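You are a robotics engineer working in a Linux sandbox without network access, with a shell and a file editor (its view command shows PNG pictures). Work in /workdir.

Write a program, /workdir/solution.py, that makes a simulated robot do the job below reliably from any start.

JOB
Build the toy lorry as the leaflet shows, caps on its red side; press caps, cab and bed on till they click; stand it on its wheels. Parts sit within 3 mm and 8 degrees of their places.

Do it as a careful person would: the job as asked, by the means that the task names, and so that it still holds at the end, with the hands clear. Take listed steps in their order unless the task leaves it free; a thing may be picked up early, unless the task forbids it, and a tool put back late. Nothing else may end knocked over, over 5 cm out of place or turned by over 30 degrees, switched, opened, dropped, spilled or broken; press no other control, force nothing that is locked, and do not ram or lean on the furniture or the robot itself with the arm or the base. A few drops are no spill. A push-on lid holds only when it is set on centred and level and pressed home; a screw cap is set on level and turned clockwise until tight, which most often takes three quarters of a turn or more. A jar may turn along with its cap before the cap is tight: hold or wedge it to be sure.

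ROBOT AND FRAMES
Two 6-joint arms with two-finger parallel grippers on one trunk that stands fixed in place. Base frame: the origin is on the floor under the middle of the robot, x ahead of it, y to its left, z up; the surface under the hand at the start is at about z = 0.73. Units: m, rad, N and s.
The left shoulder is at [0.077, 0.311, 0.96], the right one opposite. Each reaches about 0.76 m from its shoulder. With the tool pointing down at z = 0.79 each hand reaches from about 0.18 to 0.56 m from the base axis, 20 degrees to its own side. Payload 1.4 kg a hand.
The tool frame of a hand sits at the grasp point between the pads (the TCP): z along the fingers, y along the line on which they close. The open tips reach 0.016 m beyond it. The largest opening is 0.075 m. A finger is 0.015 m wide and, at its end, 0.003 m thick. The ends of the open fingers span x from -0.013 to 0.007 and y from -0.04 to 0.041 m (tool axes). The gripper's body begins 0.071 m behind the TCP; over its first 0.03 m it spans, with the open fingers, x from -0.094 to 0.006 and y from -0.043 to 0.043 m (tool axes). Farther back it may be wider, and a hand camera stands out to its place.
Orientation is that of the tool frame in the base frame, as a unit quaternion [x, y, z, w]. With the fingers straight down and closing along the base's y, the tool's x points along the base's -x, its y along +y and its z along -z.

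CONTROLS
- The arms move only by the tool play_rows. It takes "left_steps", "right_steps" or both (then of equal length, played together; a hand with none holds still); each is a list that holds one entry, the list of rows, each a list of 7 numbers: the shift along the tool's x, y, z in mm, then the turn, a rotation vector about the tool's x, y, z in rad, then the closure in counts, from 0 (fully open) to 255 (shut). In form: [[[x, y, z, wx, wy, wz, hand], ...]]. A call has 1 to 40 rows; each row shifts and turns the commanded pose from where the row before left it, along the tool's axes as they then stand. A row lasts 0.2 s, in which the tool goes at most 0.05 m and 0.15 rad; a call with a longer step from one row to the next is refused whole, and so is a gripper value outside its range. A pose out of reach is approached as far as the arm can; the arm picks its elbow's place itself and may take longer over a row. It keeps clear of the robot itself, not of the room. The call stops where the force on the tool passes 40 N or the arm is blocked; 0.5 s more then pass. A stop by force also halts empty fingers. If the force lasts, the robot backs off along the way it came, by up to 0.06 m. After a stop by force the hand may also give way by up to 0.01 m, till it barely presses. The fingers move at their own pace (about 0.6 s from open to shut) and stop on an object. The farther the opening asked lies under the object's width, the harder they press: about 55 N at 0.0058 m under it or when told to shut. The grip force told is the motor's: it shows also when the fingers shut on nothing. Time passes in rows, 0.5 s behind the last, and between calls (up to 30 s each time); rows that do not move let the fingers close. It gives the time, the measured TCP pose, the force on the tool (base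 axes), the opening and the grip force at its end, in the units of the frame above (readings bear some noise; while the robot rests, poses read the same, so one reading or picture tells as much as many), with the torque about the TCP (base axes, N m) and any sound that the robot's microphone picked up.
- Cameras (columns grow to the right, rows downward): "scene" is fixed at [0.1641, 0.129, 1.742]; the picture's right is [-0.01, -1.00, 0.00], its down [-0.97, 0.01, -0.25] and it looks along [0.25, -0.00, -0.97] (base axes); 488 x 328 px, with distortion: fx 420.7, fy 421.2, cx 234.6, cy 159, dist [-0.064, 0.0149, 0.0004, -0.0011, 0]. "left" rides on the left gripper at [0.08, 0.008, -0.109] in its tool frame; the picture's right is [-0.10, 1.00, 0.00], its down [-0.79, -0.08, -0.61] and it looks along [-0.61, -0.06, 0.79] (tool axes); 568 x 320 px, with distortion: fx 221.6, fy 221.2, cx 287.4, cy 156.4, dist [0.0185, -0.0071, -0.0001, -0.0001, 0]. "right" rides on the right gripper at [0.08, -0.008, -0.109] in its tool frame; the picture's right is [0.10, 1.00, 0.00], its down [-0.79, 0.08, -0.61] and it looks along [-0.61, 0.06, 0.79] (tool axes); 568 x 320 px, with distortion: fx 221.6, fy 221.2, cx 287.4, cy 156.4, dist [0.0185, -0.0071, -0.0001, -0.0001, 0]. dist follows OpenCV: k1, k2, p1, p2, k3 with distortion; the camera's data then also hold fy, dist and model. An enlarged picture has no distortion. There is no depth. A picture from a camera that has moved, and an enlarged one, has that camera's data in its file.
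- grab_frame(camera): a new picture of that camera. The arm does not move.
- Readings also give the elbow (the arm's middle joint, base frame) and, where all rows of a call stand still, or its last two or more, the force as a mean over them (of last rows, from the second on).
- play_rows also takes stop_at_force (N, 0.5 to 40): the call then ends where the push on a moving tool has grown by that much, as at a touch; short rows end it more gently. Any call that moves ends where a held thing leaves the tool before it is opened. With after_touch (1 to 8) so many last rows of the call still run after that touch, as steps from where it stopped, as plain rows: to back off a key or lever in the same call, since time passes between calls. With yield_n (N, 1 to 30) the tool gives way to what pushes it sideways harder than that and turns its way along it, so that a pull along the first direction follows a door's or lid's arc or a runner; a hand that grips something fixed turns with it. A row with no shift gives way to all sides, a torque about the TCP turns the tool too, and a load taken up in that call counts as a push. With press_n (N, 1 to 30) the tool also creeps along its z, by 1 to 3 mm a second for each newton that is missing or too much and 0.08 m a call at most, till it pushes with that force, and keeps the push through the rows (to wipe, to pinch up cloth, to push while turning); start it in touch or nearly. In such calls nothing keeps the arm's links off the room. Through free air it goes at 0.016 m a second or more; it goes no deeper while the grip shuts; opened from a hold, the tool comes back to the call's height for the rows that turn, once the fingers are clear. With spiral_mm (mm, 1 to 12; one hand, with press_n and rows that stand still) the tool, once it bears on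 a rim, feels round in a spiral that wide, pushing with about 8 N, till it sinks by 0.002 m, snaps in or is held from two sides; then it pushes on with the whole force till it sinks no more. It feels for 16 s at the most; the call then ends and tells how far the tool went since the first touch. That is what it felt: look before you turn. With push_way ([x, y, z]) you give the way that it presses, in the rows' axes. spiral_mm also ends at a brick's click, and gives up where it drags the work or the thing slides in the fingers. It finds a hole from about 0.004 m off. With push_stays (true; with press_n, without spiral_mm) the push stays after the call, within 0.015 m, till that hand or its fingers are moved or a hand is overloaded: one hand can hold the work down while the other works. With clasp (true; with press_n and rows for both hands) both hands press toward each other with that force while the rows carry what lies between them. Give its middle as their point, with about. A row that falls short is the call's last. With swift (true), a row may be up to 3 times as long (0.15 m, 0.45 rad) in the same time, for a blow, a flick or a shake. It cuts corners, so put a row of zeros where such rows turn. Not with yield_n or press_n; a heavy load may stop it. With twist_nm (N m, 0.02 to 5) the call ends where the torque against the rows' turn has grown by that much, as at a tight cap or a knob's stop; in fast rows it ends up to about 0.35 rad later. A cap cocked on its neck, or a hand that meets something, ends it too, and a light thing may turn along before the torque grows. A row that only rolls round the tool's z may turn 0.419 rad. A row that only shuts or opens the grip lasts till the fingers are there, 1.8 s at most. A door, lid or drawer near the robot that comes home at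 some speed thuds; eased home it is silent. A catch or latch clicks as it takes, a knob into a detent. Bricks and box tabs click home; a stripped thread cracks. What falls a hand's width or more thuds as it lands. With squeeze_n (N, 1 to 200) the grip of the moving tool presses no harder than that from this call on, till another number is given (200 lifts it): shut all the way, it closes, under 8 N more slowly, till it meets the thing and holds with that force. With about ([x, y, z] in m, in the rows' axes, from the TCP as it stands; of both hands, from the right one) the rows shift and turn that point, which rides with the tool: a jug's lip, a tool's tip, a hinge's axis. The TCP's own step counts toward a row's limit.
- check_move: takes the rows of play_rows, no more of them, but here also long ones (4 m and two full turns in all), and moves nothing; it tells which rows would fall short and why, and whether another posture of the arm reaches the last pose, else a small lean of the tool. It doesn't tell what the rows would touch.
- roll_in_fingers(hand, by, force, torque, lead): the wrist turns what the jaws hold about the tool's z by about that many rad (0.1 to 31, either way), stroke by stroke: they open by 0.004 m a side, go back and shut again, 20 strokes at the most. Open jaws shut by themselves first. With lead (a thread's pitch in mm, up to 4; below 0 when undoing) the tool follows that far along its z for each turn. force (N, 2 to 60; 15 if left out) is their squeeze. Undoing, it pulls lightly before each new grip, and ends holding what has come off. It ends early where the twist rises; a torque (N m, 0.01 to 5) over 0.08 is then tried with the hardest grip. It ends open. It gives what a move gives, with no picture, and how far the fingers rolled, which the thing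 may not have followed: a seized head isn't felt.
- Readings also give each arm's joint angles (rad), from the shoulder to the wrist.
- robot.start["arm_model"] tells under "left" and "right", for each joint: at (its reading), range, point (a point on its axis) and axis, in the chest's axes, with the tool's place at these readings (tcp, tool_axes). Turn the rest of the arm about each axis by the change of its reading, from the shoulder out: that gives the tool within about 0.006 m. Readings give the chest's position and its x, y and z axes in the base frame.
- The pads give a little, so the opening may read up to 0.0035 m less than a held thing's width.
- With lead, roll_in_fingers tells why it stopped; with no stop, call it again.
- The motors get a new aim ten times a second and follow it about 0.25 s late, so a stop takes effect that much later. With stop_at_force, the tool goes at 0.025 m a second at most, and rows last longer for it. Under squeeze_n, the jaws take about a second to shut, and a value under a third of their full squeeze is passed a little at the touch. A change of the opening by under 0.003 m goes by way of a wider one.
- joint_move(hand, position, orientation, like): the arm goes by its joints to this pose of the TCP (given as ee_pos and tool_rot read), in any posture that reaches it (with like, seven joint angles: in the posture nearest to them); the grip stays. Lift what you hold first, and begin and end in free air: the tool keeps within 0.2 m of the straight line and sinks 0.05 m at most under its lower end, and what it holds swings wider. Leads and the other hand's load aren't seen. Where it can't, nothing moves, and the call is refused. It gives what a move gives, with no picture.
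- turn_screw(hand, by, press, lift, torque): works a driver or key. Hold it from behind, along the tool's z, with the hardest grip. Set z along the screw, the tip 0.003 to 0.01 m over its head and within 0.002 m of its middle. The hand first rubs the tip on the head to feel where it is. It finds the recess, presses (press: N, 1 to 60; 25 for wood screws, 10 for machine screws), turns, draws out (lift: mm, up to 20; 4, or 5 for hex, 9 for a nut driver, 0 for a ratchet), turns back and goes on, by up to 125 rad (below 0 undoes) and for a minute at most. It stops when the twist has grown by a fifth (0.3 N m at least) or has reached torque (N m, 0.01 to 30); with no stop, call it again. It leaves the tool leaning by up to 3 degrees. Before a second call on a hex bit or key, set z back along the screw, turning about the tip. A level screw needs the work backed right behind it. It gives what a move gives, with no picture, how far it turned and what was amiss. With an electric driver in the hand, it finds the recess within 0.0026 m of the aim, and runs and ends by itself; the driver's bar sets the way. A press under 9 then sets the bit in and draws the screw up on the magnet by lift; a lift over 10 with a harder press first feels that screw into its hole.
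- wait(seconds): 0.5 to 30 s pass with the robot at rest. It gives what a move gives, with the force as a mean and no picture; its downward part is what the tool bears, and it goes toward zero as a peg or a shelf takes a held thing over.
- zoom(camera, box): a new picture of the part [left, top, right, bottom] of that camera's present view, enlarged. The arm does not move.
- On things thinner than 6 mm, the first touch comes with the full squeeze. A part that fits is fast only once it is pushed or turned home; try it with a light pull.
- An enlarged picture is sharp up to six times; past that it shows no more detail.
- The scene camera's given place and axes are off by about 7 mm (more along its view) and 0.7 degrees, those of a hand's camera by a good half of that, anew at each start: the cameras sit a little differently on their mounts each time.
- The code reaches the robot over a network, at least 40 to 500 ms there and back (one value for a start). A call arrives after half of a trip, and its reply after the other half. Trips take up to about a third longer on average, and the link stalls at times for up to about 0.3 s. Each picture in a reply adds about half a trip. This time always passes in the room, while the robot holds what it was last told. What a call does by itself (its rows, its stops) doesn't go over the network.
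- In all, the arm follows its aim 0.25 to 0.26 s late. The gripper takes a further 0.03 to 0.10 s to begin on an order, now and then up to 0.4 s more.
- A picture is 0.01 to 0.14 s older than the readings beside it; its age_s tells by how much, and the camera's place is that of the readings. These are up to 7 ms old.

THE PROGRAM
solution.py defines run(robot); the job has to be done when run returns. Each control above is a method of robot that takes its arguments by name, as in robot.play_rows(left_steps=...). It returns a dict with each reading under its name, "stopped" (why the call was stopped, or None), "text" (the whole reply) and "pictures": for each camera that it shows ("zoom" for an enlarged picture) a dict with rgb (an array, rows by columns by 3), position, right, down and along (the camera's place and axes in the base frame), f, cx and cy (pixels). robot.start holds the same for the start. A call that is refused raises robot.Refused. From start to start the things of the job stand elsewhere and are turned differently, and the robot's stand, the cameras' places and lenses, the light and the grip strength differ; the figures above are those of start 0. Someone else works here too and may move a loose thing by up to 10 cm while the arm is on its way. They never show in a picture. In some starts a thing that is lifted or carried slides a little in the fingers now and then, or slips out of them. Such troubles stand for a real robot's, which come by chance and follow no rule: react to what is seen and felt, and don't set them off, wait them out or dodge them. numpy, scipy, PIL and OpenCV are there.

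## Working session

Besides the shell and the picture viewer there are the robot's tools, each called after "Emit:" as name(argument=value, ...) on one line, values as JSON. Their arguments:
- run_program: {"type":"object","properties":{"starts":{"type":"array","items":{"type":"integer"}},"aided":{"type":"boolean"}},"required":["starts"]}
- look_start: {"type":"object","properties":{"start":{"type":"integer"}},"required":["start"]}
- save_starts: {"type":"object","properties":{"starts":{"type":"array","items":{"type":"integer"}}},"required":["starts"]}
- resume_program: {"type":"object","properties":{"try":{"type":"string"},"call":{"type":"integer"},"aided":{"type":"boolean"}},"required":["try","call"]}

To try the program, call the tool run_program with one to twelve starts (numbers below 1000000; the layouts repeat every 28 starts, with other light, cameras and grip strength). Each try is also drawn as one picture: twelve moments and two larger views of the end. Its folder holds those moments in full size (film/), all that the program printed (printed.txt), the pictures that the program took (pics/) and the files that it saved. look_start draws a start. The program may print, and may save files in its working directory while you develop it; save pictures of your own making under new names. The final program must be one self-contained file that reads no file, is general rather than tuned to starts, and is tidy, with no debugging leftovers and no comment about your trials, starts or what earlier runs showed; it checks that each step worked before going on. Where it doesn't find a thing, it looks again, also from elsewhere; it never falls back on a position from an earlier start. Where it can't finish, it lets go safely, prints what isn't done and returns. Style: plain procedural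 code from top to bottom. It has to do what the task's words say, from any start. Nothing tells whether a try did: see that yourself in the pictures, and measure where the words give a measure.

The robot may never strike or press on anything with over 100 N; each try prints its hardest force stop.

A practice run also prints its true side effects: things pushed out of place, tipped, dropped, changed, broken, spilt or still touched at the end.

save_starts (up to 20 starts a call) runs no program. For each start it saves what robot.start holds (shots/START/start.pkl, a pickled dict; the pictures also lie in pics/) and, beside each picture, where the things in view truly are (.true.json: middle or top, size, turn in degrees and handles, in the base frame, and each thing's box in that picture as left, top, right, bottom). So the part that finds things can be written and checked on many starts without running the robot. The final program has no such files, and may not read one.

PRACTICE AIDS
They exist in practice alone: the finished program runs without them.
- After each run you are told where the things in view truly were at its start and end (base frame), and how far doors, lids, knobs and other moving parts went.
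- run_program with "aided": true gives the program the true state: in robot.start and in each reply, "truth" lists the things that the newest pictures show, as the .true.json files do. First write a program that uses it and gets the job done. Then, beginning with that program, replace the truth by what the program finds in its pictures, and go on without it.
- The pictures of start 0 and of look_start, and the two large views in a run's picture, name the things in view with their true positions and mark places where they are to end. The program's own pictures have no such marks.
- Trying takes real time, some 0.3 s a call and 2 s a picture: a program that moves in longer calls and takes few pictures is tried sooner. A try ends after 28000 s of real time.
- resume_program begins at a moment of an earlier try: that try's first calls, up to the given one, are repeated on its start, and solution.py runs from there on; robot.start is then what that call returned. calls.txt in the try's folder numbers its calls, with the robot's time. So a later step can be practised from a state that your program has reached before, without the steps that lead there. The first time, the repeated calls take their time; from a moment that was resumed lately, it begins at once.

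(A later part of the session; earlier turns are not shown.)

```bash
cd /workdir && cat src/60_looking.py src/65_survey.py
```

```text
# ---------------------------------------------------------------- finding things

PLAINEST_FIRST = ("wheel", "jig", *LORRIES, "cab", "bed", "chassis", "axle", "cap", "spacer")


def picture_pose(shot):
    return pose(shot["position"], Rotation.from_matrix(np.c_[shot["right"], shot["down"], shot["along"]]).as_matrix())


def picture(w, arm, about=None):
    """A view from the arm's camera, enlarged on the given points."""
    size = np.array(arm.lens["rgb"].shape[1::-1], float)
    corner, span = np.zeros(2), size
    if about is not None:
        seen = apply(inverse(camera_pose(arm)), about)
        uv = seen[:, :2] / np.maximum(seen[:, 2:], 0.01) * arm.lens["f"] + (arm.lens["cx"], arm.lens["cy"])
        low, high = np.clip(uv.min(0), 0, size), np.clip(uv.max(0), 0, size)
        span = size * np.clip(max((high - low + 24) / size), 0.2, 1)
        corner = np.clip((low + high - span) / 2, 0, size - span)
    box = np.r_[corner, np.minimum(corner + span, size)].round(1).tolist()
    reply = w.robot.zoom(camera=arm.hand, box=box)
    listen(w, reply)
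    shot = reply["pictures"]["zoom"]
    note_joints(w, arm, joint_angles(arm.hand, picture_pose(shot) @ inverse(arm.mount)))
    return Record(arm=arm, q=arm.q, rgb=(shot["rgb"] * arm.gains).astype(np.float32), f=shot["f"],
                  centre=np.array([shot["cx"], shot["cy"]]) - 0.5, opening=arm.opening)


def balance_colours(w, arm, views):
    """Takes the camera's colour cast out of these views and all later ones: the table's middle is grey."""
    spots = np.array(list(itertools.product(np.arange(0.33, 0.58, 0.01), np.arange(-0.2, 0.2, 0.01), [TABLE_Z])))
    samples = []
    for view in views:
        note_joints(w, arm, view.q)
        uv = pixels(view, apply(inverse(camera_pose(arm)), spots))
        columns, rows = uv[in_view(view, uv, 4)].astype(int).T
        samples += list(view.rgb[rows, columns][~covered_by(view, [])[rows, columns]] + 1)
    gains = 1 / np.median(samples / np.mean(samples, 1, keepdims=True), 0)
    arm.gains = arm.gains * gains
    for view in views:
        view.rgb *= gains


def best_fit(w, view, thing, starts, reach=None):
    """The best of the fits from several starting poses, fitted once more."""
    fits = [found for found in (fit(w, view, thing, start, reach) for start in starts) if found]
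    return fit(w, view, thing, max(fits, key=lambda found: found.merit).pose, 4) if fits else None


def find_fingertips(w, view):
    """Learns from a view of the open fingers how the camera sits on the hand."""
    tips = add_thing(w, "fingertips", view.arm, np.eye(4), spread(0.3, 0.2))
    tips.shapes = [finger_slab(slices, side, view.opening, tone)
                   for side in (-1, 1) for slices, tone in ((FINGER[:3], "dark"), (FINGER[2:5], None))]
    along = camera_pose(view.arm)[:3, 2]
    found = best_fit(w, view, tips, [shifted(where(tips), depth * MM * along) for depth in range(-21, 22, 7)], 45)
    good = found is not None and found.support > 0.7
    if good:
        accept(w, tips, found)
    drop_thing(w, tips)
    return good


def colour_masks(view):
    rgb = cv2.GaussianBlur(view.rgb, (0, 0), 0.6)
    red, yellow, level = tone_of("red", rgb), tone_of("yellow", rgb), rgb.mean(2)
    around = cv2.medianBlur(np.clip(level, 0, 255).astype(np.uint8), 41)
    wood = (red > 0.045) & (yellow > 0.02) & (yellow < 0.3)
    pale = cv2.blur(yellow - red, (3, 3)) > 0.04
    dark = level < 0.5 * np.median(level)
    masks = {"wheel": yellow > 0.3, "cab": red + yellow < -0.14, "bed": yellow > 0.3, "chassis": wood & pale & ~dark,
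             "jig": wood & ~pale & (red < 0.22), "cap": red > 0.22, "spacer": (level < 0.62 * around) & (red < 0.12)}
    any_part = masks["wheel"] | masks["cab"] | masks["chassis"] | masks["cap"] | dark
    lorry = cv2.morphologyEx(any_part.astype(np.uint8), cv2.MORPH_CLOSE, np.ones((3, 3))) > 0
    return {**masks, **dict.fromkeys(LORRIES, lorry)}


def hull_in_picture(view, points):
    return cv2.convexHull(pixels(view, points).astype(np.float32))


def covered_by(view, things):
    """The pixels that these things and the hand itself take up."""
    mask = np.zeros(view.rgb.shape[:2], np.uint8)
    to_camera = inverse(camera_pose(view.arm))
    for T, shapes in [(where(view.arm), gripper_shapes(view.opening))] + [(where(t), t.shapes) for t in things]:
        for points in (apply(to_camera @ T, s.points) for s in shapes):
            if points[:, 2].min() > 0.005:
                cv2.fillConvexPoly(mask, np.rint(hull_in_picture(view, points)).astype(np.int32), 1)
    return cv2.dilate(mask, np.ones((5, 5))) > 0


def coloured_points(kind):
    """The corners of that part of a thing which shows in its colour mask."""
    return np.vstack([s.points for s in SHAPES[kind][kind == "wheel":] if s.tone])


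def guesses(view, kind, blob, rest):
    """The poses at which a part that rests so would look most like the blob, a convex hull in the picture."""
    def under_middle(hull):
        m = cv2.moments(hull)
        return on_level(view, (m["m10"] / m["m00"], m["m01"] / m["m00"]), level) * (1, 1, 0)

    to_camera, area = inverse(camera_pose(view.arm)), cv2.contourArea(blob)
    points, found = coloured_points(kind), []
    level = apply(rest, points)[:, 2].mean() + TABLE_Z
    middle = under_middle(blob)
    for yaw in [0] if kind in ROUND and abs(rest[2, 2]) > 0.9 else np.arange(0, 360, 10) * DEG:
        T = pose(middle + TABLE_Z * UP, turn_z(yaw)) @ rest
        if apply(to_camera @ T, points)[:, 2].min() < 0.02:
            break
        hull = hull_in_picture(view, apply(to_camera @ T, points))
        if not 0.3 < area / cv2.contourArea(hull) < 3:
            break
        T = shifted(T, middle - under_middle(hull))
        hull = hull_in_picture(view, apply(to_camera @ T, points))
        shared = cv2.intersectConvexConvex(hull, blob)[0]
        found.append((shared / (area + cv2.contourArea(hull) - shared), T))
    return [T for overlap, T in sorted(found, key=lambda guess: -guess[0])[:4] if overlap > 0.5]


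def blobs(w, view, mask, farthest):
    """Convex hulls of the patches in the mask that may be something on the open table."""
    to_camera = inverse(camera_pose(view.arm))
    screens = [s.planes @ inverse(to_camera @ where(t)) for t in w.things if t.kind in ("stand", "leaflet")
               for s in t.shapes if s.planes is not None]
    grey = abs(tone_of("wood", view.rgb)) < 0.07
    for contour in cv2.findContours(mask.astype(np.uint8), cv2.RETR_EXTERNAL, cv2.CHAIN_APPROX_SIMPLE)[0]:
        corners = contour.reshape(-1, 1, 2) + np.array([(-0.5, 0), (0.5, 0), (0, -0.5), (0, 0.5)])
        hull = cv2.convexHull(corners.reshape(-1, 2).astype(np.float32))
        x, y, wide, high = cv2.boundingRect(contour)
        place = on_level(view, [(x + wide / 2, y + high / 2)], TABLE_Z)
        sight = place[0] - camera_pose(view.arm)[:3, 3]
        if (7 < cv2.contourArea(hull) < 1.8 * mask[y:y + high, x:x + wide].sum()
                and place[0, 0] > 0.1 and norm(place[0, :2]) < farthest and -sight[2] > 0.3 * norm(sight)
                and grey[max(y - 8, 0):y + high + 8, max(x - 8, 0):x + wide + 8].mean() > 0.15
                and not any(crossed(apply(to_camera, place), planes)[0] for planes in screens)):
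            yield hull


def is_good(found, support=0.65):
    return found is not None and found.support > support and found.surprise < 5


def measure(w, view, thing):
    """Fits a known thing where it should be. True if it is there."""
    found = fit(w, view, thing)
    if found is None or (found.share < 0.3 and (thing.kind not in ("chassis", "axle") or found.count < 16)):
        return False
    if not is_good(found):
        found = fit(w, view, thing, found.pose, 5) or found
    is_held, is_small = thing.parent.kind == "arm", thing.kind in ("spacer", "cap")
    if thing.kind == "chassis" and thing.parent.kind != "jig" and 0.5 < found.support < 0.93:
        found = after_shove(w, view, thing, found)
    if is_held and (found.support < (0.55 if is_small else 0.85) or found.surprise > 3):
        found = after_slide(w, view, thing, found, 2 if is_small else 10)
    elif found.support > 0.8 and found.surprise > 4:
        found = after_nudge(w, view, thing, found)
    if thing.kind in HAS_FRONT and thing.parent is w.table and not children(w, thing):
        found = facing_right_way(w, view, thing, found)
    if not is_good(found, 0.55 if is_held else 0.65):
        return False
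    accept(w, thing, found)
    return True


def after_shove(w, view, thing, found):
    """Tries whether a long thing is farther off along its length than a fit reaches, and gives the fit that holds."""
    before = w.P.copy()
    loosen(w, thing, spread((25, 0, 0), 0), thing.T[:3, :3])
    shoved = best_fit(w, view, thing, [found.pose @ pose((x * MM, 0, 0)) for x in range(-42, 43, 7)], 10)
    if is_good(shoved, max(found.support + 0.05, 0.8)) and shoved.agreeing > found.agreeing + 5:
        return shoved
    w.P = before
    return found


def after_slide(w, view, thing, found, degrees):
    """Tries whether a held thing has slid in the fingers, and gives the fit that holds."""
    before = w.P.copy()
    loosen(w, thing, spread((4, 0.3, 4), (1, degrees, 1)))
    slid = best_fit(w, view, thing, [where(thing) @ pose(R=turn_y(a * degrees * DEG)) for a in (0, -0.8, 0.8)])
    if is_good(slid) and (found.surprise > 3 or slid.support > found.support + 0.1):
        return slid
    w.P = before
    return found


def after_nudge(w, view, thing, found):
    """Tries whether a thing that shows beside its place was nudged, or the arm is off; gives the fit that holds."""
    before, rows, base = w.P.copy(), view.arm.rows[PASSING], base_of(w, thing)
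    w.P[rows, rows] += (2 * PASSING_SPREAD)**2
    if base.kind != "jig" and base.parent is w.table:
        loosen(w, base, lying_spread(base.kind, base.T) / 10)
    again = fit(w, view, thing, found.pose, 4)
    if is_good(again, 0.8):
        return again
    w.P = before
    return found


def stripe_seen(view, T):
    """Above zero where the red stripe shows on a chassis at the pose T, below zero where it should but doesn't."""
    M = inverse(camera_pose(view.arm)) @ T
    points = apply(M, [(x, -CHASSIS_WIDTH / 2, AXLE_HEIGHT) for x in np.linspace(-35 * MM, 35 * MM, 15)])
    high = 12 * MM * view.f * (M[:3, 1] @ points[7]) / norm(points[7])**2
    if high < 2.5 or points[:, 2].min() < 0.01:
        return 0
    uv = pixels(view, points)
    rgb = colours(view, uv[None])[0]
    return np.sign(tone_of("red", rgb) - 0.2)[in_view(view, uv, 2) & (tone_of("wood", rgb) > 0.12)].sum()


def shows_hollow(view, bed):
    """Whether the bed's upper face is its open one, where the rim stands out from what is inside it."""
    pairs = np.array([[(x, side * y, 28) for y in (25, 19)] for x in range(-40, 41, 5) for side in (-1, 1)]) * MM
    uv = pixels(view, apply(inverse(camera_pose(view.arm)) @ where(bed), pairs))
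    light = tone_of("light", colours(view, uv))[np.all(in_view(view, uv, 2), 1)]
    return len(light) < 10 or np.percentile(abs(np.diff(light)), 70) > 0.12


def facing_right_way(w, view, thing, found):
    """Weighs which end is the front, turns the thing round if it is the other one, and gives the fit that holds."""
    half_turn = pose(R=turn_z(np.pi))
    thing.T = thing.T @ half_turn
    other = fit(w, view, thing, found.pose @ half_turn, 5)
    if other and (is_good(found) or is_good(other)):
        stripe = stripe_seen(view, found.pose) - stripe_seen(view, other.pose)
        thing.direction += stripe if thing.kind == "chassis" else found.merit - other.merit
    if thing.direction < 0:
        thing.direction = -thing.direction
        return other
    thing.T = thing.T @ half_turn
    return found


def share_in_view(w, view, thing):
    return outline(view, thing, inverse(camera_pose(view.arm)) @ where(thing), solids_in_view(w, view, thing))[3]


def is_gone(w, view, thing, mask):
    """Whether the thing's place is in plain view and shows hardly any of its colour."""
    if share_in_view(w, view, thing) < 0.7:
        return False
    M = inverse(camera_pose(view.arm)) @ where(thing)
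    hull = hull_in_picture(view, apply(M, coloured_points(thing.kind)))
    place = cv2.fillConvexPoly(np.zeros(mask.shape, np.uint8), np.rint(hull).astype(np.int32), 1)
    near = cv2.dilate(place, np.ones((7, 7))) > 0
    return place.sum() > 25 and mask[near].sum() < 0.2 * place.sum()


def explain(w, view, thing, blob):
    """Lays the thing where it explains the blob best, upright unless another rest does better, and gives the fit."""
    def laid_at(start, reach):
        T = inverse(where(w.table)) @ start
        seat(w, thing, w.table, T, lying_spread(thing.kind, T))
        return fit(w, view, thing, start, reach)

    starts = [start for rest in w.rests[thing.kind] for start in guesses(view, thing.kind, blob, rest)]
    fits = [(found, start) for start in starts if (found := laid_at(start, 8))]
    if not fits:
        return None
    found, start = max(fits, key=lambda fitted: fitted[0].merit - 0.1 * fitted[0].count * (fitted[1][2, 2] < 0.9))
    return laid_at(nudged(start, difference(found.pose, start) * (lying_spread(thing.kind, start) > 10 * MM)), 4)


def take_in(w, view, kind, blob, unseen):
    """Fits a part to a blob: a known one that may be there, or else a new one. Gives the thing, or None."""
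    thing = add_thing(w, kind, w.table, np.eye(4), spread(0, 0))
    found = explain(w, view, thing, blob)
    if not is_good(found, 0.72) or found.share < 0.6 or (kind == "spacer" and found.contrast < 0.55):
        drop_thing(w, thing)
        return None
    thing.shapes = []
    for known in [other for other in loose(w, kind) if other in unseen]:
        apart = norm(found.pose[:2, 3] - where(known)[:2, 3])
        again = fit(w, view, known, pose(found.pose[:3, 3], where(known)[:3, :3]), 8) if apart < 0.06 else None
        if is_good(again, max(found.support - 0.1, 0.65)):
            accept(w, known, again)
            drop_thing(w, thing)
            return known
        if apart < WIDTH[kind] and not children(w, known):
            thing.seen = known.seen
            drop_thing(w, known)
    thing.shapes = SHAPES[kind]
    found = fit(w, view, thing, found.pose, 4) or found
    accept(w, thing, found)
    return thing


def measure_all(w, view):
    """Measures the known things in a view, the held and the plainest first, and gives those that are there."""
    note_joints(w, view.arm, view.q)
    things = [thing for kind in PLAINEST_FIRST for thing in w.things if thing.kind == kind]
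    return [thing for thing in sorted(things, key=lambda t: t.parent is not view.arm) if measure(w, view, thing)]


def notice(w, view, kinds, farthest=0.92):
    """Measures the known things in a view and takes in the parts of these kinds that no known thing explains.

    A part that may have tumbled counts as explained only if it fits well."""
    seen = [t for t in measure_all(w, view) if t.support > 0.85 or len(w.rests.get(t.kind, [])) < 2]
    unseen = [t for t in children(w, w.table) if t.kind in PLAINEST_FIRST and t not in seen and not children(w, t)]
    masks = colour_masks(view)
    for kind in kinds:
        present = [t for t in w.things if t.kind in PLAINEST_FIRST and t not in unseen]
        for blob in blobs(w, view, masks[kind] & ~covered_by(view, present), farthest):
            thing = take_in(w, view, kind, blob, unseen)
            unseen = [other for other in unseen if other is not thing]
    for thing in unseen:
        if thing.kind != "jig" and thing in w.things and is_gone(w, view, thing, masks[thing.kind]):
            thing.missed += 1
            if thing.missed >= min(thing.seen, 2):
                forget(w, thing)


def find_leaflet(w, views):
    """The leaflet stands behind the jig: tries its light sheet at all places there."""
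    edges = [(x, 0, 0, 1) for x in range(-200, 201, 25)] + [(side * 210, y, -side, 0) for side in (-1, 1)
                                                           for y in range(20, 200, 25)]
    pairs = np.array([[(x + k * dx, y + k * dy, 0) for k in (9, -9)] for x, y, dx, dy in edges]) * MM
    behind = where(w.jig) @ pose(R=turn_z(0 if where(w.jig)[:2, 1] @ where(w.jig)[:2, 3] > 0 else np.pi))
    places = [behind @ pose((x * MM, y * MM, 0), turn_z(yaw * DEG) @ turn_x(LEAFLET_SLOPE))
              for x in range(-240, 241, 15) for y in range(40, 280, 8) for yaw in range(-15, 16, 3)]
    points = np.array([apply(T, pairs) for T in places], np.float32)
    score = np.zeros(len(places))
    for view in views:
        note_joints(w, view.arm, view.q)
        light = np.where(covered_by(view, []), np.nan, tone_of("light", view.rgb)).astype(np.float32)
        seen = apply(inverse(camera_pose(view.arm)).astype(np.float32), points).reshape(len(places), -1, 3)
        uv = np.where(seen[..., 2:] > 0.02, pixels(view, seen), -9).astype(np.float32)
        level = cv2.remap(light, uv, None, cv2.INTER_NEAREST, borderValue=np.nan)
        score += np.nansum(np.clip(level[:, ::2] - level[:, 1::2], -0.15, 0.15), 1)
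    add_thing(w, "leaflet", w.table, inverse(where(w.table)) @ places[score.argmax()], spread(0, 0))


def read_survey(w, views):
    """Finds the big parts first, which shows where the jig and the leaflet are, and then all the rest."""
    for view in views:
        notice(w, view, ("wheel", "cab", "bed", "chassis", "jig"), farthest=0.75)
    jigs = sorted(loose(w, "jig"), key=lambda thing: thing.seen)
    if not jigs:
        return False
    w.jig = jigs.pop()
    for thing in jigs:
        drop_thing(w, thing)
    w.axles = [add_thing(w, "axle", w.jig, pose((x, 0, JIG_TOP)), spread((0.3, 0.3, 0.1), (0.2, 0.2, 0)))
               for x in (-AXLE_X, AXLE_X)]
    find_leaflet(w, views)
    for view in views:
        notice(w, view, w.sought)
    return True


# ---------------------------------------------------------------- looking round

NEAR_LOOK, FAR_LOOK = (0.1, 1.8, 1.42), (0.55, 1.15, 1.42)
FIRST_LOOKS = [(12, NEAR_LOOK, 0), (-22, NEAR_LOOK, 0)] + [(swing, FAR_LOOK, 0) for swing in (-55, -28, -2, 24)]
FURTHER_LOOKS = [(swing, FAR_LOOK, roll) for swing in (-42, -15, 12) for roll in (-80, 80)] + [
    (swing, NEAR_LOOK, roll) for swing in (-45, 0, 40) for roll in (-70, 70)]


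def look_posture(arm, look):
    swing, reach, roll = look
    return np.r_[swing * DEG * OUTWARD[arm.hand], reach, 0, roll * DEG]


def call_on(w, arm):
    """Parks the other arm, so that this one has the table to itself."""
    for other in w.arms.values():
        if other is not arm:
            park(w, other)
    w.busy = arm


def look_from(w, arm, look):
    call_on(w, arm)
    set_opening(w, arm, 0)
    travel(w, arm, look_posture(arm, look))


def looks_toward(w, point):
    """All looks of both arms, those first that have this point well in view above the fingers."""
    def off_middle(option):
        arm, look = option
        seen = apply(inverse(tool_pose(arm.hand, look_posture(arm, look)) @ arm.mount), point)
        return norm(seen[:2] + (0, 0.35 * seen[2])) + 0.3 * abs(seen[2] - 0.25) + 0.05 * (arm is not w.busy)

    return sorted(itertools.product(w.arms.values(), FIRST_LOOKS + FURTHER_LOOKS), key=off_middle)


def surroundings(points, margin):
    return np.vstack([points + step for step in np.r_[np.eye(3), -np.eye(3)] * margin])


def look_for(w, thing):
    """Whether the thing shows plainly where it should be, seen from where the hand is or else from elsewhere."""
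    for option in [None] + looks_toward(w, where(thing)[:3, 3])[:4]:
        if option:
            look_from(w, *option)
        view = picture(w, w.busy, surroundings(corners_of(thing, where(thing)), play_of(w, thing)))
        if (thing.kind == "chassis" or share_in_view(w, view, thing) > 0.55) and thing in measure_all(w, view):
            return True
    return False


def is_sure(thing):
    """One glimpse may be of a shadow; of a thing with a front it also has to be sure which end that is."""
    return thing.seen > 2 and (thing.kind not in HAS_FRONT or thing.direction > 12)


def is_as_expected(w, view):
    """Where several known things are in view, at least one of them shows in its place."""
    due = [thing for thing in w.things if thing.seen > 2 and share_in_view(w, view, thing) > 0.6]
    return len(due) < 2 or any(is_good(fit(w, view, thing), 0.8) for thing in due)


def look_round(w, arm, about=None):
    """Takes in what is in view, and looks closely at parts that have hardly been seen so far."""
    for _ in range(8):
        view = picture(w, arm, about)
        if is_as_expected(w, view):
            break
    notice(w, view, w.sought)
    for thing in [thing for kind in w.sought for thing in loose(w, kind) if thing.seen < 3]:
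        if share_in_view(w, view, thing) > 0.5:
            thing.seen += 1
            if not measure(w, picture(w, arm, corners_of(thing, where(thing))), thing):
                drop_thing(w, thing)


def search(w, kind, count):
    """Looks over the table until so many parts of the kind are sure: first where one was seen, and round the jig."""
    for thing in loose(w, kind):
        if not is_sure(thing):
            w.last_seen[kind] = spot_under(thing)
    square = np.array([(x, y, 0) for x in (-0.1, 0.1) for y in (-0.1, 0.1)])
    for arm, look in looks_toward(w, w.last_seen.setdefault(kind, spot_under(w.jig))):
        for spot in (None, w.last_seen[kind], spot_under(w.jig)):
            if sum(map(is_sure, loose(w, kind))) >= count:
                return
            if spot is None:
                look_from(w, arm, look)
            look_round(w, arm, None if spot is None else square + spot)


def find(w, kind):
    search(w, kind, 1)
    if not loose(w, kind):
        raise Setback(f"no {kind} is to be seen")
    return [thing for thing in loose(w, kind) if is_sure(thing)] or loose(w, kind)


def learn_camera(w, arm):
    """Finds the camera's seat from a look at the open fingers."""
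    tips = np.array([(7, y, z) for y in (-55, 55) for z in (24, -30)]) * MM
    set_opening(w, arm, FULL_OPENING)
    for look in FIRST_LOOKS:
        travel(w, arm, look_posture(arm, look))
        if find_fingertips(w, picture(w, arm, apply(where(arm), tips))):
            return
    raise Setback(f"the {arm.hand} camera does not show the fingers")


def survey(w):
    """Looks over the whole table with both hands and finds the jig and the parts."""
    views = []
    for thing in children(w, w.table):
        drop_thing(w, thing)
    for arm in w.arms.values():
        call_on(w, arm)
        learn_camera(w, arm)
    for looks in (FIRST_LOOKS, FURTHER_LOOKS):
        for arm in sorted(w.arms.values(), key=lambda arm: arm is not w.busy):
            for look in looks:
                look_from(w, arm, look)
                views.append(picture(w, arm))
            balance_colours(w, arm, [view for view in views if view.arm is arm])
        if read_survey(w, views):
            kit = [thing for thing in children(w, w.table) if thing.seen > 2]
            w.bench = ConvexHull(np.vstack([corners_of(thing, where(thing)) for thing in kit])[:, :2]).equations
            if not all(axle.seen or look_for(w, axle) for axle in w.axles):
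                raise Setback("the jig shows without its axles")
            return
    raise Setback("the jig is not to be seen")
```

```bash
cd /workdir && cat src/70_planning.py
```

```text
# ---------------------------------------------------------------- choosing a grip and a posture
# A place lists the poses on its parent at which a part may end, each with a cost. The part arrives `hover` above
# them. From `rise` above them it is clear of the axle or the pegs; it may be let go up to `slide` above them.

FINGER_ENDS = np.array([(7, 0, 16), (-4.9, 0, 16), (-9, 0, 7)]) * MM
BEST_UP = leaning((0, 0, 0), 0, 15 * DEG)[2, :3]
RELEASE_OPENING = 10 * MM
LOOK_HEIGHT, LONGEST_SLIDE = 35 * MM, 42 * MM
CAMERA_ON_TOOL = np.array([80, 0, -109]) * MM
DIPS = [(pose(R=turn_x(angle * DEG)), angle**2 / 5) for angle in (0, -3.5, 3.5, -7, 7)]
MAKESHIFT, FAILED, HIDDEN, DETOUR, EASY, HARD = 8, 6, 25, 8, 25, 45


@functools.lru_cache(None)
def turns(kind):
    """The turns about its own z that leave a part looking the same."""
    step = 15 if kind in ROUND else 180 if kind == "bed" else 360
    return [pose(R=turn_z(angle * DEG)) for angle in range(0, 360, step)]


def turned_over(kind):
    return pose((0, 0, HEIGHT[kind]), turn_x(np.pi))


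@functools.lru_cache(None)
def symmetries(kind):
    return turns(kind) + [turn @ turned_over(kind) for turn in turns(kind) if kind in ("wheel", "spacer")]


def pinches(kind):
    """Frames on a part along whose y the fingers can close, each with the width there and a cost."""
    width, across, upright = WIDTH[kind] / MM, turn_z(np.pi / 2), np.eye(3)
    if kind in ROUND:
        listed = [((0, 0, 7), upright, width, 0), ((3.5, 0, 11), upright, width, MAKESHIFT)]
    elif kind == "chassis":
        listed = [((x, 0, 11), upright, width, abs(x) / 9) for x in (0, -15, 15, -60, 60)]
        listed += [((16, y, 9), turn_x(np.pi / 2), 18, 6) for y in (-14, 14)]
    elif kind == "cab":
        listed = [((0, 0, 27), upright, width, 0), ((0, 0, 20), across, 60, 3)]
        listed += [(at, upright, width, MAKESHIFT) for at in ((-24, 0, 42), (24, 0, 22))]
    else:
        listed = [((x, 0, 21), upright, width, abs(x) / 6) for x in (0, -36, 36)]
        listed += [((0, y, 14), turn_x(np.pi / 2), 28, 6) for y in (-22, 22)]
        listed += [((x, 25, 26), upright, 4, MAKESHIFT) for x in (-30, 0, 30)]
        listed += [((48, y, 26), across, 4, MAKESHIFT) for y in (-6, 6)]
    return [(pose(np.multiply(at, MM), R), width * MM, cost) for at, R, width, cost in listed]


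def skews(kind, width):
    """Small turns of the hand that the part follows as the fingers shut, each with a cost."""
    tilt, twist = min(20 * DEG, 8 * MM / width), (5 if kind in ROUND else 12) * DEG
    return [(pose(R=turn_z(b * twist) @ turn_x(a * tilt)), 2 * abs(a) + 2 * abs(b) * (kind not in ROUND))
            for a in (0, -1, 1) for b in (0, -1, 1)]


def grips(thing, makeshift):
    """Ways to hold a thing as it lies: the tool's pose on it before the fingers shut (entry) and after (T).

    The makeshift ones, near an edge or askew, serve to fetch a part that lies where it is hard to reach."""
    up, found = where(thing)[2, :3].round(1), []
    floor = (corners_of(thing, np.eye(4)) @ up).min() + (3.5 if thing.kind == "cap" else 2.5) * MM
    leans = [*range(-180, 180, 5 if makeshift or abs(up[1]) > 0.9 else 10), 45, 52, 53.5, 58]
    for (frame, width, cost), side, lean in itertools.product(pinches(thing.kind), (0, np.pi), leans):
        opening = wide_enough(width, (13 if makeshift else 18) * MM)
        ends = np.vstack([FINGER_ENDS + (0, y, 0) for y in (-opening / 2, opening / 2)])
        square = frame @ leaning((0, 0, 0), side, lean * DEG) @ pose(-PINCH)
        from_side = thing.kind == "chassis" and abs(square[1, 1] * up[1]) > 0.9 and abs(np.cos(lean * DEG)) > 0.4
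        if (square[:3, 2] @ up < -0.45 or from_side) and (makeshift or cost < MAKESHIFT):
            for skew, extra in DIPS if from_side else skews(thing.kind, width)[:None if makeshift else 1]:
                turn = frame @ skew @ inverse(frame)
                entry = turn @ square
                if not from_side:
                    entry = shifted(entry, max(floor - (apply(entry, ends) @ up).min(), 0) * up)
                if entry[:3, 2] @ up < 0.01:
                    found.append(Record(entry=entry, T=inverse(turn) @ entry, width=width, opening=opening,
                                        cost=cost + extra + makeshift * MAKESHIFT / 2))
    return found


def is_level(T):
    return T[2, 2] > -0.3


def way_out(T, rise):
    """Two steps from the tool pose T: one that draws the fingers clear, and one to where the hand can look from."""
    if is_level(T):
        return np.array([-27 * MM * T[:3, 2], -33 * MM * T[:3, 2] + 80 * MM * UP])
    return np.outer([rise, rise + LOOK_HEIGHT], UP)


def height_of(thing):
    return np.ptp(corners_of(thing, where(thing))[:, 2])


def joint_room(q):
    return np.minimum(q - JOINT_LOW, JOINT_HIGH - q) - [0, 0, 0, 0, 0.12, 0]


def strain(arm, q):
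    """A cost that grows as a joint gives far or nears its end; endless beyond."""
    room = joint_room(q - arm.x[OFFSET])
    if room.min() < 0.03:
        return np.inf
    bend = give(arm, q)
    room = np.minimum(room, joint_room(q + bend))
    return np.inf if room.min() < 0.03 else np.sum(0.12 / room) + (norm(bend) / 0.24)**4


def crowding(scene, arm, q, on_tool):
    """A cost that grows as the arm comes near things; endless where it would touch them."""
    free = freedom(scene, arm_spheres(arm, q, on_tool))
    return np.inf if free.min() < 0.1 else np.sum(2 * np.maximum(1 - free, 0) / free**2)


def hiding(scene, T, point):
    """A cost that grows as things come between this point and the camera of a hand at T."""
    cone = np.linspace((*point, 2 * MM), (*apply(T, CAMERA_ON_TOOL), 12 * MM), 24)
    return HIDDEN * np.clip(-(freedom(scene, cone[3:]) * scene.rooms).min() / (12 * MM), 0, 3)


def ill_luck(arm, T):
    """A cost for tool poses like those at which an attempt has failed."""
    return FAILED * sum(np.exp(-norm(difference(T, other) / spread(30, 15))**2) for other in arm.failed)


def best_stance(arm, scene, on_tool, options, rise, hover, slide=None, watched=None):
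    """The cheapest of these (cost, tool pose, item) to come in to. A part that is put has a slide."""
    def path_cost(stance):
        heights = np.linspace(stance.low, rise, 2 + int((rise - stance.low) / (25 * MM)))
        steps = list(np.outer([*heights, hover], UP))
        if is_level(stance.T):
            steps = steps[:1 if slide is None else None] + list(steps[0] + way_out(stance.T, rise))
        worst = 0
        for q in (joints_toward(arm, shifted(stance.T, step)) for step in steps):
            if worst < np.inf:
                worst = max(worst, crowding(scene, arm, q, on_tool) + strain(arm, q) / 2)
        if worst == np.inf or watched is None:
            return worst
        return worst + np.mean([hiding(scene, shifted(stance.T, step), watched) for step in steps[:-1]])

    stances = []
    for cost, T, item in options:
        cost += 8 * norm(T[2, :3] - BEST_UP)**2 + strain(arm, joints_at(arm, shifted(T, rise * UP))) / 4
        if cost == np.inf:
            continue
        cost += ill_luck(arm, T)
        for low in np.arange(0, (slide or 0) + MM, 6 * MM):
            lowest = strain(arm, joints_at(arm, shifted(T, low * UP)))
            stances.append((cost + low / (15 * MM) + lowest / 4, Record(T=T, item=item, low=low)))
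    return cheapest(stances, path_cost)


def wide_enough(width, spare):
    return min(width + spare, FULL_OPENING)


def plan_pick(arm, thing, grip, scene):
    """The cost of taking the thing with this grip, and the stance, whose item is the thing's turn that suits best."""
    T, corners = where(thing), corners_of(thing, where(thing))
    options = [(0, T @ turn @ grip.entry, turn) for turn in symmetries(thing.kind)
               if T[2, :3] @ turn[:3, :3] @ T[2, :3] > 0.97]
    top = None if is_level(T @ grip.entry) else (*corners.mean(0)[:2], corners[:, 2].max())
    on_tool, rise = hand_spheres(round(grip.opening / MM)), height_of(thing)
    return best_stance(arm, scene, on_tool, options, rise, rise + LOOK_HEIGHT, watched=top)


def plan_put(arm, place, grip, scene, slack=0):
    """The cost of bringing a part held with this grip to the place, and the stance, whose item is its pose there."""
    frame = where(place.parent)
    on_tool = hand_spheres(round(wide_enough(grip.width, RELEASE_OPENING) / MM))
    options = [(cost, frame @ T @ grip.T, T) for cost, T in place.poses]
    return best_stance(arm, scene, on_tool, options, place.rise, place.hover, place.slide + slack)


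def scene_at(w, arm, thing, without=()):
    return obstacles(w, arm, ROOM_TO_WORK, [base_of(w, thing)], without)


def ways_to_take(w, thing, makeshift, without=()):
    """Each arm with each grip on the thing that it can come in to, and what that costs."""
    found = []
    for arm in w.arms.values():
        scene = scene_at(w, arm, thing, without)
        for grip in grips(thing, makeshift):
            cost = grip.cost + 0.7 * (arm is not w.busy)
            found.append((cost + plan_pick(arm, thing, grip, scene)[0], (arm, grip)))
    return [way for way in found if way[0] < np.inf]


def plan_move(w, thing, place, without=(), ways=None):
    """The cheapest way for one arm to take the thing to the place, as if the things in `without` were gone."""
    scenes = {arm: obstacles(w, arm, ROOM_TO_WORK, [base_of(w, place.parent)], [thing, *without])
              for arm in w.arms.values()}
    ways = ways_to_take(w, thing, False, without) if ways is None else ways
    cost, way = cheapest(ways, lambda way: plan_put(way[0], place, way[1], scenes[way[0]])[0])
    arm, grip = way or (None, None)
    return Record(cost=cost, thing=thing, place=place, arm=arm, grip=grip)


# ---------------------------------------------------------------- the places of the parts

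MIDDLE = (0.38, 0)
STOPS = (MIDDLE, (0.38, 0.22), (0.38, -0.22))
REACH, SWEEP, SWEEP_GAP = 0.69, 60 * MM, 10 * MM


def new_place(kind, parent, poses, rise, slide=0, clicks=False):
    return Record(kind=kind, parent=parent, poses=poses, rise=rise, hover=rise + LOOK_HEIGHT, slide=slide,
                  clicks=clicks)


def place_on_axle(kind, axle, height):
    poses, rise = [(0, pose((0, 0, height)) @ turn) for turn in turns(kind)], AXLE_LENGTH - height
    return new_place(kind, axle, poses, rise, np.clip(rise - 25 * MM, 0, LONGEST_SLIDE), clicks=kind == "cap")


def place_for_chassis(jig, height):
    red_side_up = pose((0, -AXLE_HEIGHT, JIG_TOP + height + CHASSIS_WIDTH / 2), turn_x(-np.pi / 2))
    poses = [(0, pose(R=turn_z(angle)) @ red_side_up) for angle in (0, np.pi)]
    return new_place("chassis", jig, poses, AXLE_LENGTH - height, LONGEST_SLIDE)


def place_on_deck(kind, chassis):
    """The bed comes after the cab, and has to arrive above its roof."""
    place = new_place(kind, chassis, [(0, ON_DECK[kind] @ turn) for turn in turns(kind)], PEG_LENGTH, clicks=True)
    place.hover += LOOK_HEIGHT * (kind == "bed")
    return place


def place_on_table(w, thing, spots):
    poses = [(cost, T @ turn) for cost, T in spots if cost < np.inf for turn in turns(thing.kind)]
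    return new_place(thing.kind, w.table, poses, 10 * MM)


def distance_from_arms(spot):
    return min(norm((spot - base)[:2]) for base in BASE.values())


def sweep_from(T, spot):
    """The sideways shift with which the chassis at the pose T sweeps a part at this spot along."""
    return SWEEP * T[:3, 1] * np.sign(T[:3, 1] @ (spot - T[:3, 3]))


def place_for_sweeping(w, chassis, thing):
    """Poses beside a far part from which an end of the chassis can sweep it toward an arm."""
    scene, spot, poses = obstacles(w, w.busy, ROOM_TO_WORK, [thing], [chassis, thing]), spot_under(thing), []
    beside = (CHASSIS_WIDTH + WIDTH[thing.kind]) / 2 + SWEEP_GAP
    for heading, x, y in itertools.product(range(0, 360, 10), (-65 * MM, 65 * MM), (-beside, beside)):
        T = pose(spot, turn_z(heading * DEG)) @ pose((x, y, 2 * MM))
        way = sweep_from(T, spot)
        gain = distance_from_arms(spot) - distance_from_arms(spot + way)
        swept = np.vstack([load_spheres(w, part, shifted(start, share * way))
                           for part, start in ((chassis, T), (thing, where(thing))) for share in (0, 0.5, 1)])
        if gain > SWEEP / 4 and freedom(scene, swept)[1:].min() > 0.5:
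            poses.append((400 * (SWEEP - gain), inverse(where(thing)) @ T))
    return new_place("chassis", thing, poses, 20 * MM)


def free_spots(w, thing, rests, around):
    """For each rest and turn, the best free pose near the point `around` on the part of the table where the kit lay."""
    scene = obstacles(w, w.busy, 70 * MM, [w.table], [thing])
    points, found = load_spheres(w, thing, np.eye(4))[:, :3], []
    grid = [(20 * norm(np.subtract(spot, around)), spot)
            for spot in itertools.product(np.arange(0.2, 0.7, 0.025), np.arange(-0.4, 0.41, 0.025))]
    for rest in rests:
        for yaw in range(0, 360, 360 if thing.kind in ROUND and abs(rest[2, 2]) > 0.9 else 30):
            T = pose(R=turn_z(yaw * DEG)) @ rest

            def lack_of_room(spot):
                spheres = np.pad(apply(T, points) + (*spot, TABLE_Z), ((0, 0), (0, 1)))
                if (spheres[:, :2] @ w.bench[:, :2].T + w.bench[:, 2]).max() > 10 * MM:
                    return np.inf
                free = freedom(scene, spheres)[1:].min()
                return 12 * max(1 - free, 0)**2 if free > 0.15 else np.inf

            cost, spot = cheapest(grid, lack_of_room)
            if spot is not None:
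                found.append((cost, shifted(T, (*spot, 0))))
    return found


# ---------------------------------------------------------------- choosing the next move


def cost_of(move):
    return move.cost


def least_cost(ways):
    return min([cost for cost, _ in ways], default=np.inf)


def plan_laying(w, thing, rests, later, without):
    """The cheapest move of the thing to a free spot on the table; later() gives the cost of what is to follow."""
    moves, now = [], (thing.parent, thing.T)
    ways = ways_to_take(w, thing, False, without)
    if least_cost(ways) > EASY / 2 and not children(w, thing):
        ways += ways_to_take(w, thing, True, without)
    for around in STOPS:
        spots = []
        for cost, T in free_spots(w, thing, rests, around):
            thing.parent, thing.T = w.table, T
            spots.append((cost + later(), T))
            thing.parent, thing.T = now
        moves.append(plan_move(w, thing, place_on_table(w, thing, spots), without, ways))
        if moves[-1].cost < least_cost(ways) + EASY:
            break
    return min(moves, key=cost_of)


def plan_stop(w, thing, later, without=()):
    """The move that sets the thing upright on the table; failing that, one that lays it so that the next move can."""
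    def cost_of_righting():
        return least_cost(way for way in ways_to_take(w, thing, False, without) if way[1][1].T[2, 2] < -0.45)

    move = plan_laying(w, thing, w.rests[thing.kind][:1], later, without)
    if move.cost == np.inf and where(thing)[2, 2] < 0.9:
        move = plan_laying(w, thing, w.rests[thing.kind][1:], cost_of_righting, without)
        move.cost += HARD
    return move


def plan_route(w, things, place, without):
    """The first move on the cheapest route of one of these things to the place: straight, or by way of the table."""
    options = [(20 * norm(spot_under(thing) - spot_under(place.parent)), thing) for thing in things]
    straight = functools.lru_cache(None)(lambda thing: plan_move(w, thing, place, without))
    best = straight(cheapest(options, lambda thing: straight(thing).cost)[1] or things[0])
    for _, thing in sorted(options, key=lambda option: option[0]):
        if best.cost > (EASY if best.place is place else HARD):
            stop = plan_stop(w, thing, lambda: DETOUR + plan_move(w, thing, place, without).cost, without)
            best = min(best, stop, key=cost_of)
    return best


def cost_when_built(w, thing):
    """What it would cost to take the thing with the whole stack on the jig."""
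    stack = add_thing(w, "stack", w.jig, np.eye(4), spread(0, 0))
    cost = least_cost(ways_to_take(w, thing, False))
    drop_thing(w, stack)
    return cost


def next_move(w, things, plan):
    """The move that plan(without) gives; where other loose parts are in its way, one that clears a part away."""
    move = plan([])
    others = [thing for kind in PARTS for thing in loose(w, kind) if thing not in things and not children(w, thing)]
    if move.cost < 2 * DETOUR or not others:
        return move
    wanted = plan(others)

    def cost_with(other):
        without = [thing for thing in others if thing is not other]
        taking = plan_pick(wanted.arm, wanted.thing, wanted.grip, scene_at(w, wanted.arm, wanted.thing, without))[0]
        return plan_move(w, wanted.thing, wanted.place, without, [(taking, (wanted.arm, wanted.grip))]).cost

    if wanted.cost + 2 * DETOUR < move.cost:
        blocker = max(others, key=cost_with)
        return min(move, plan_stop(w, blocker, lambda: DETOUR + cost_with(blocker)), key=cost_of)
    return move
```

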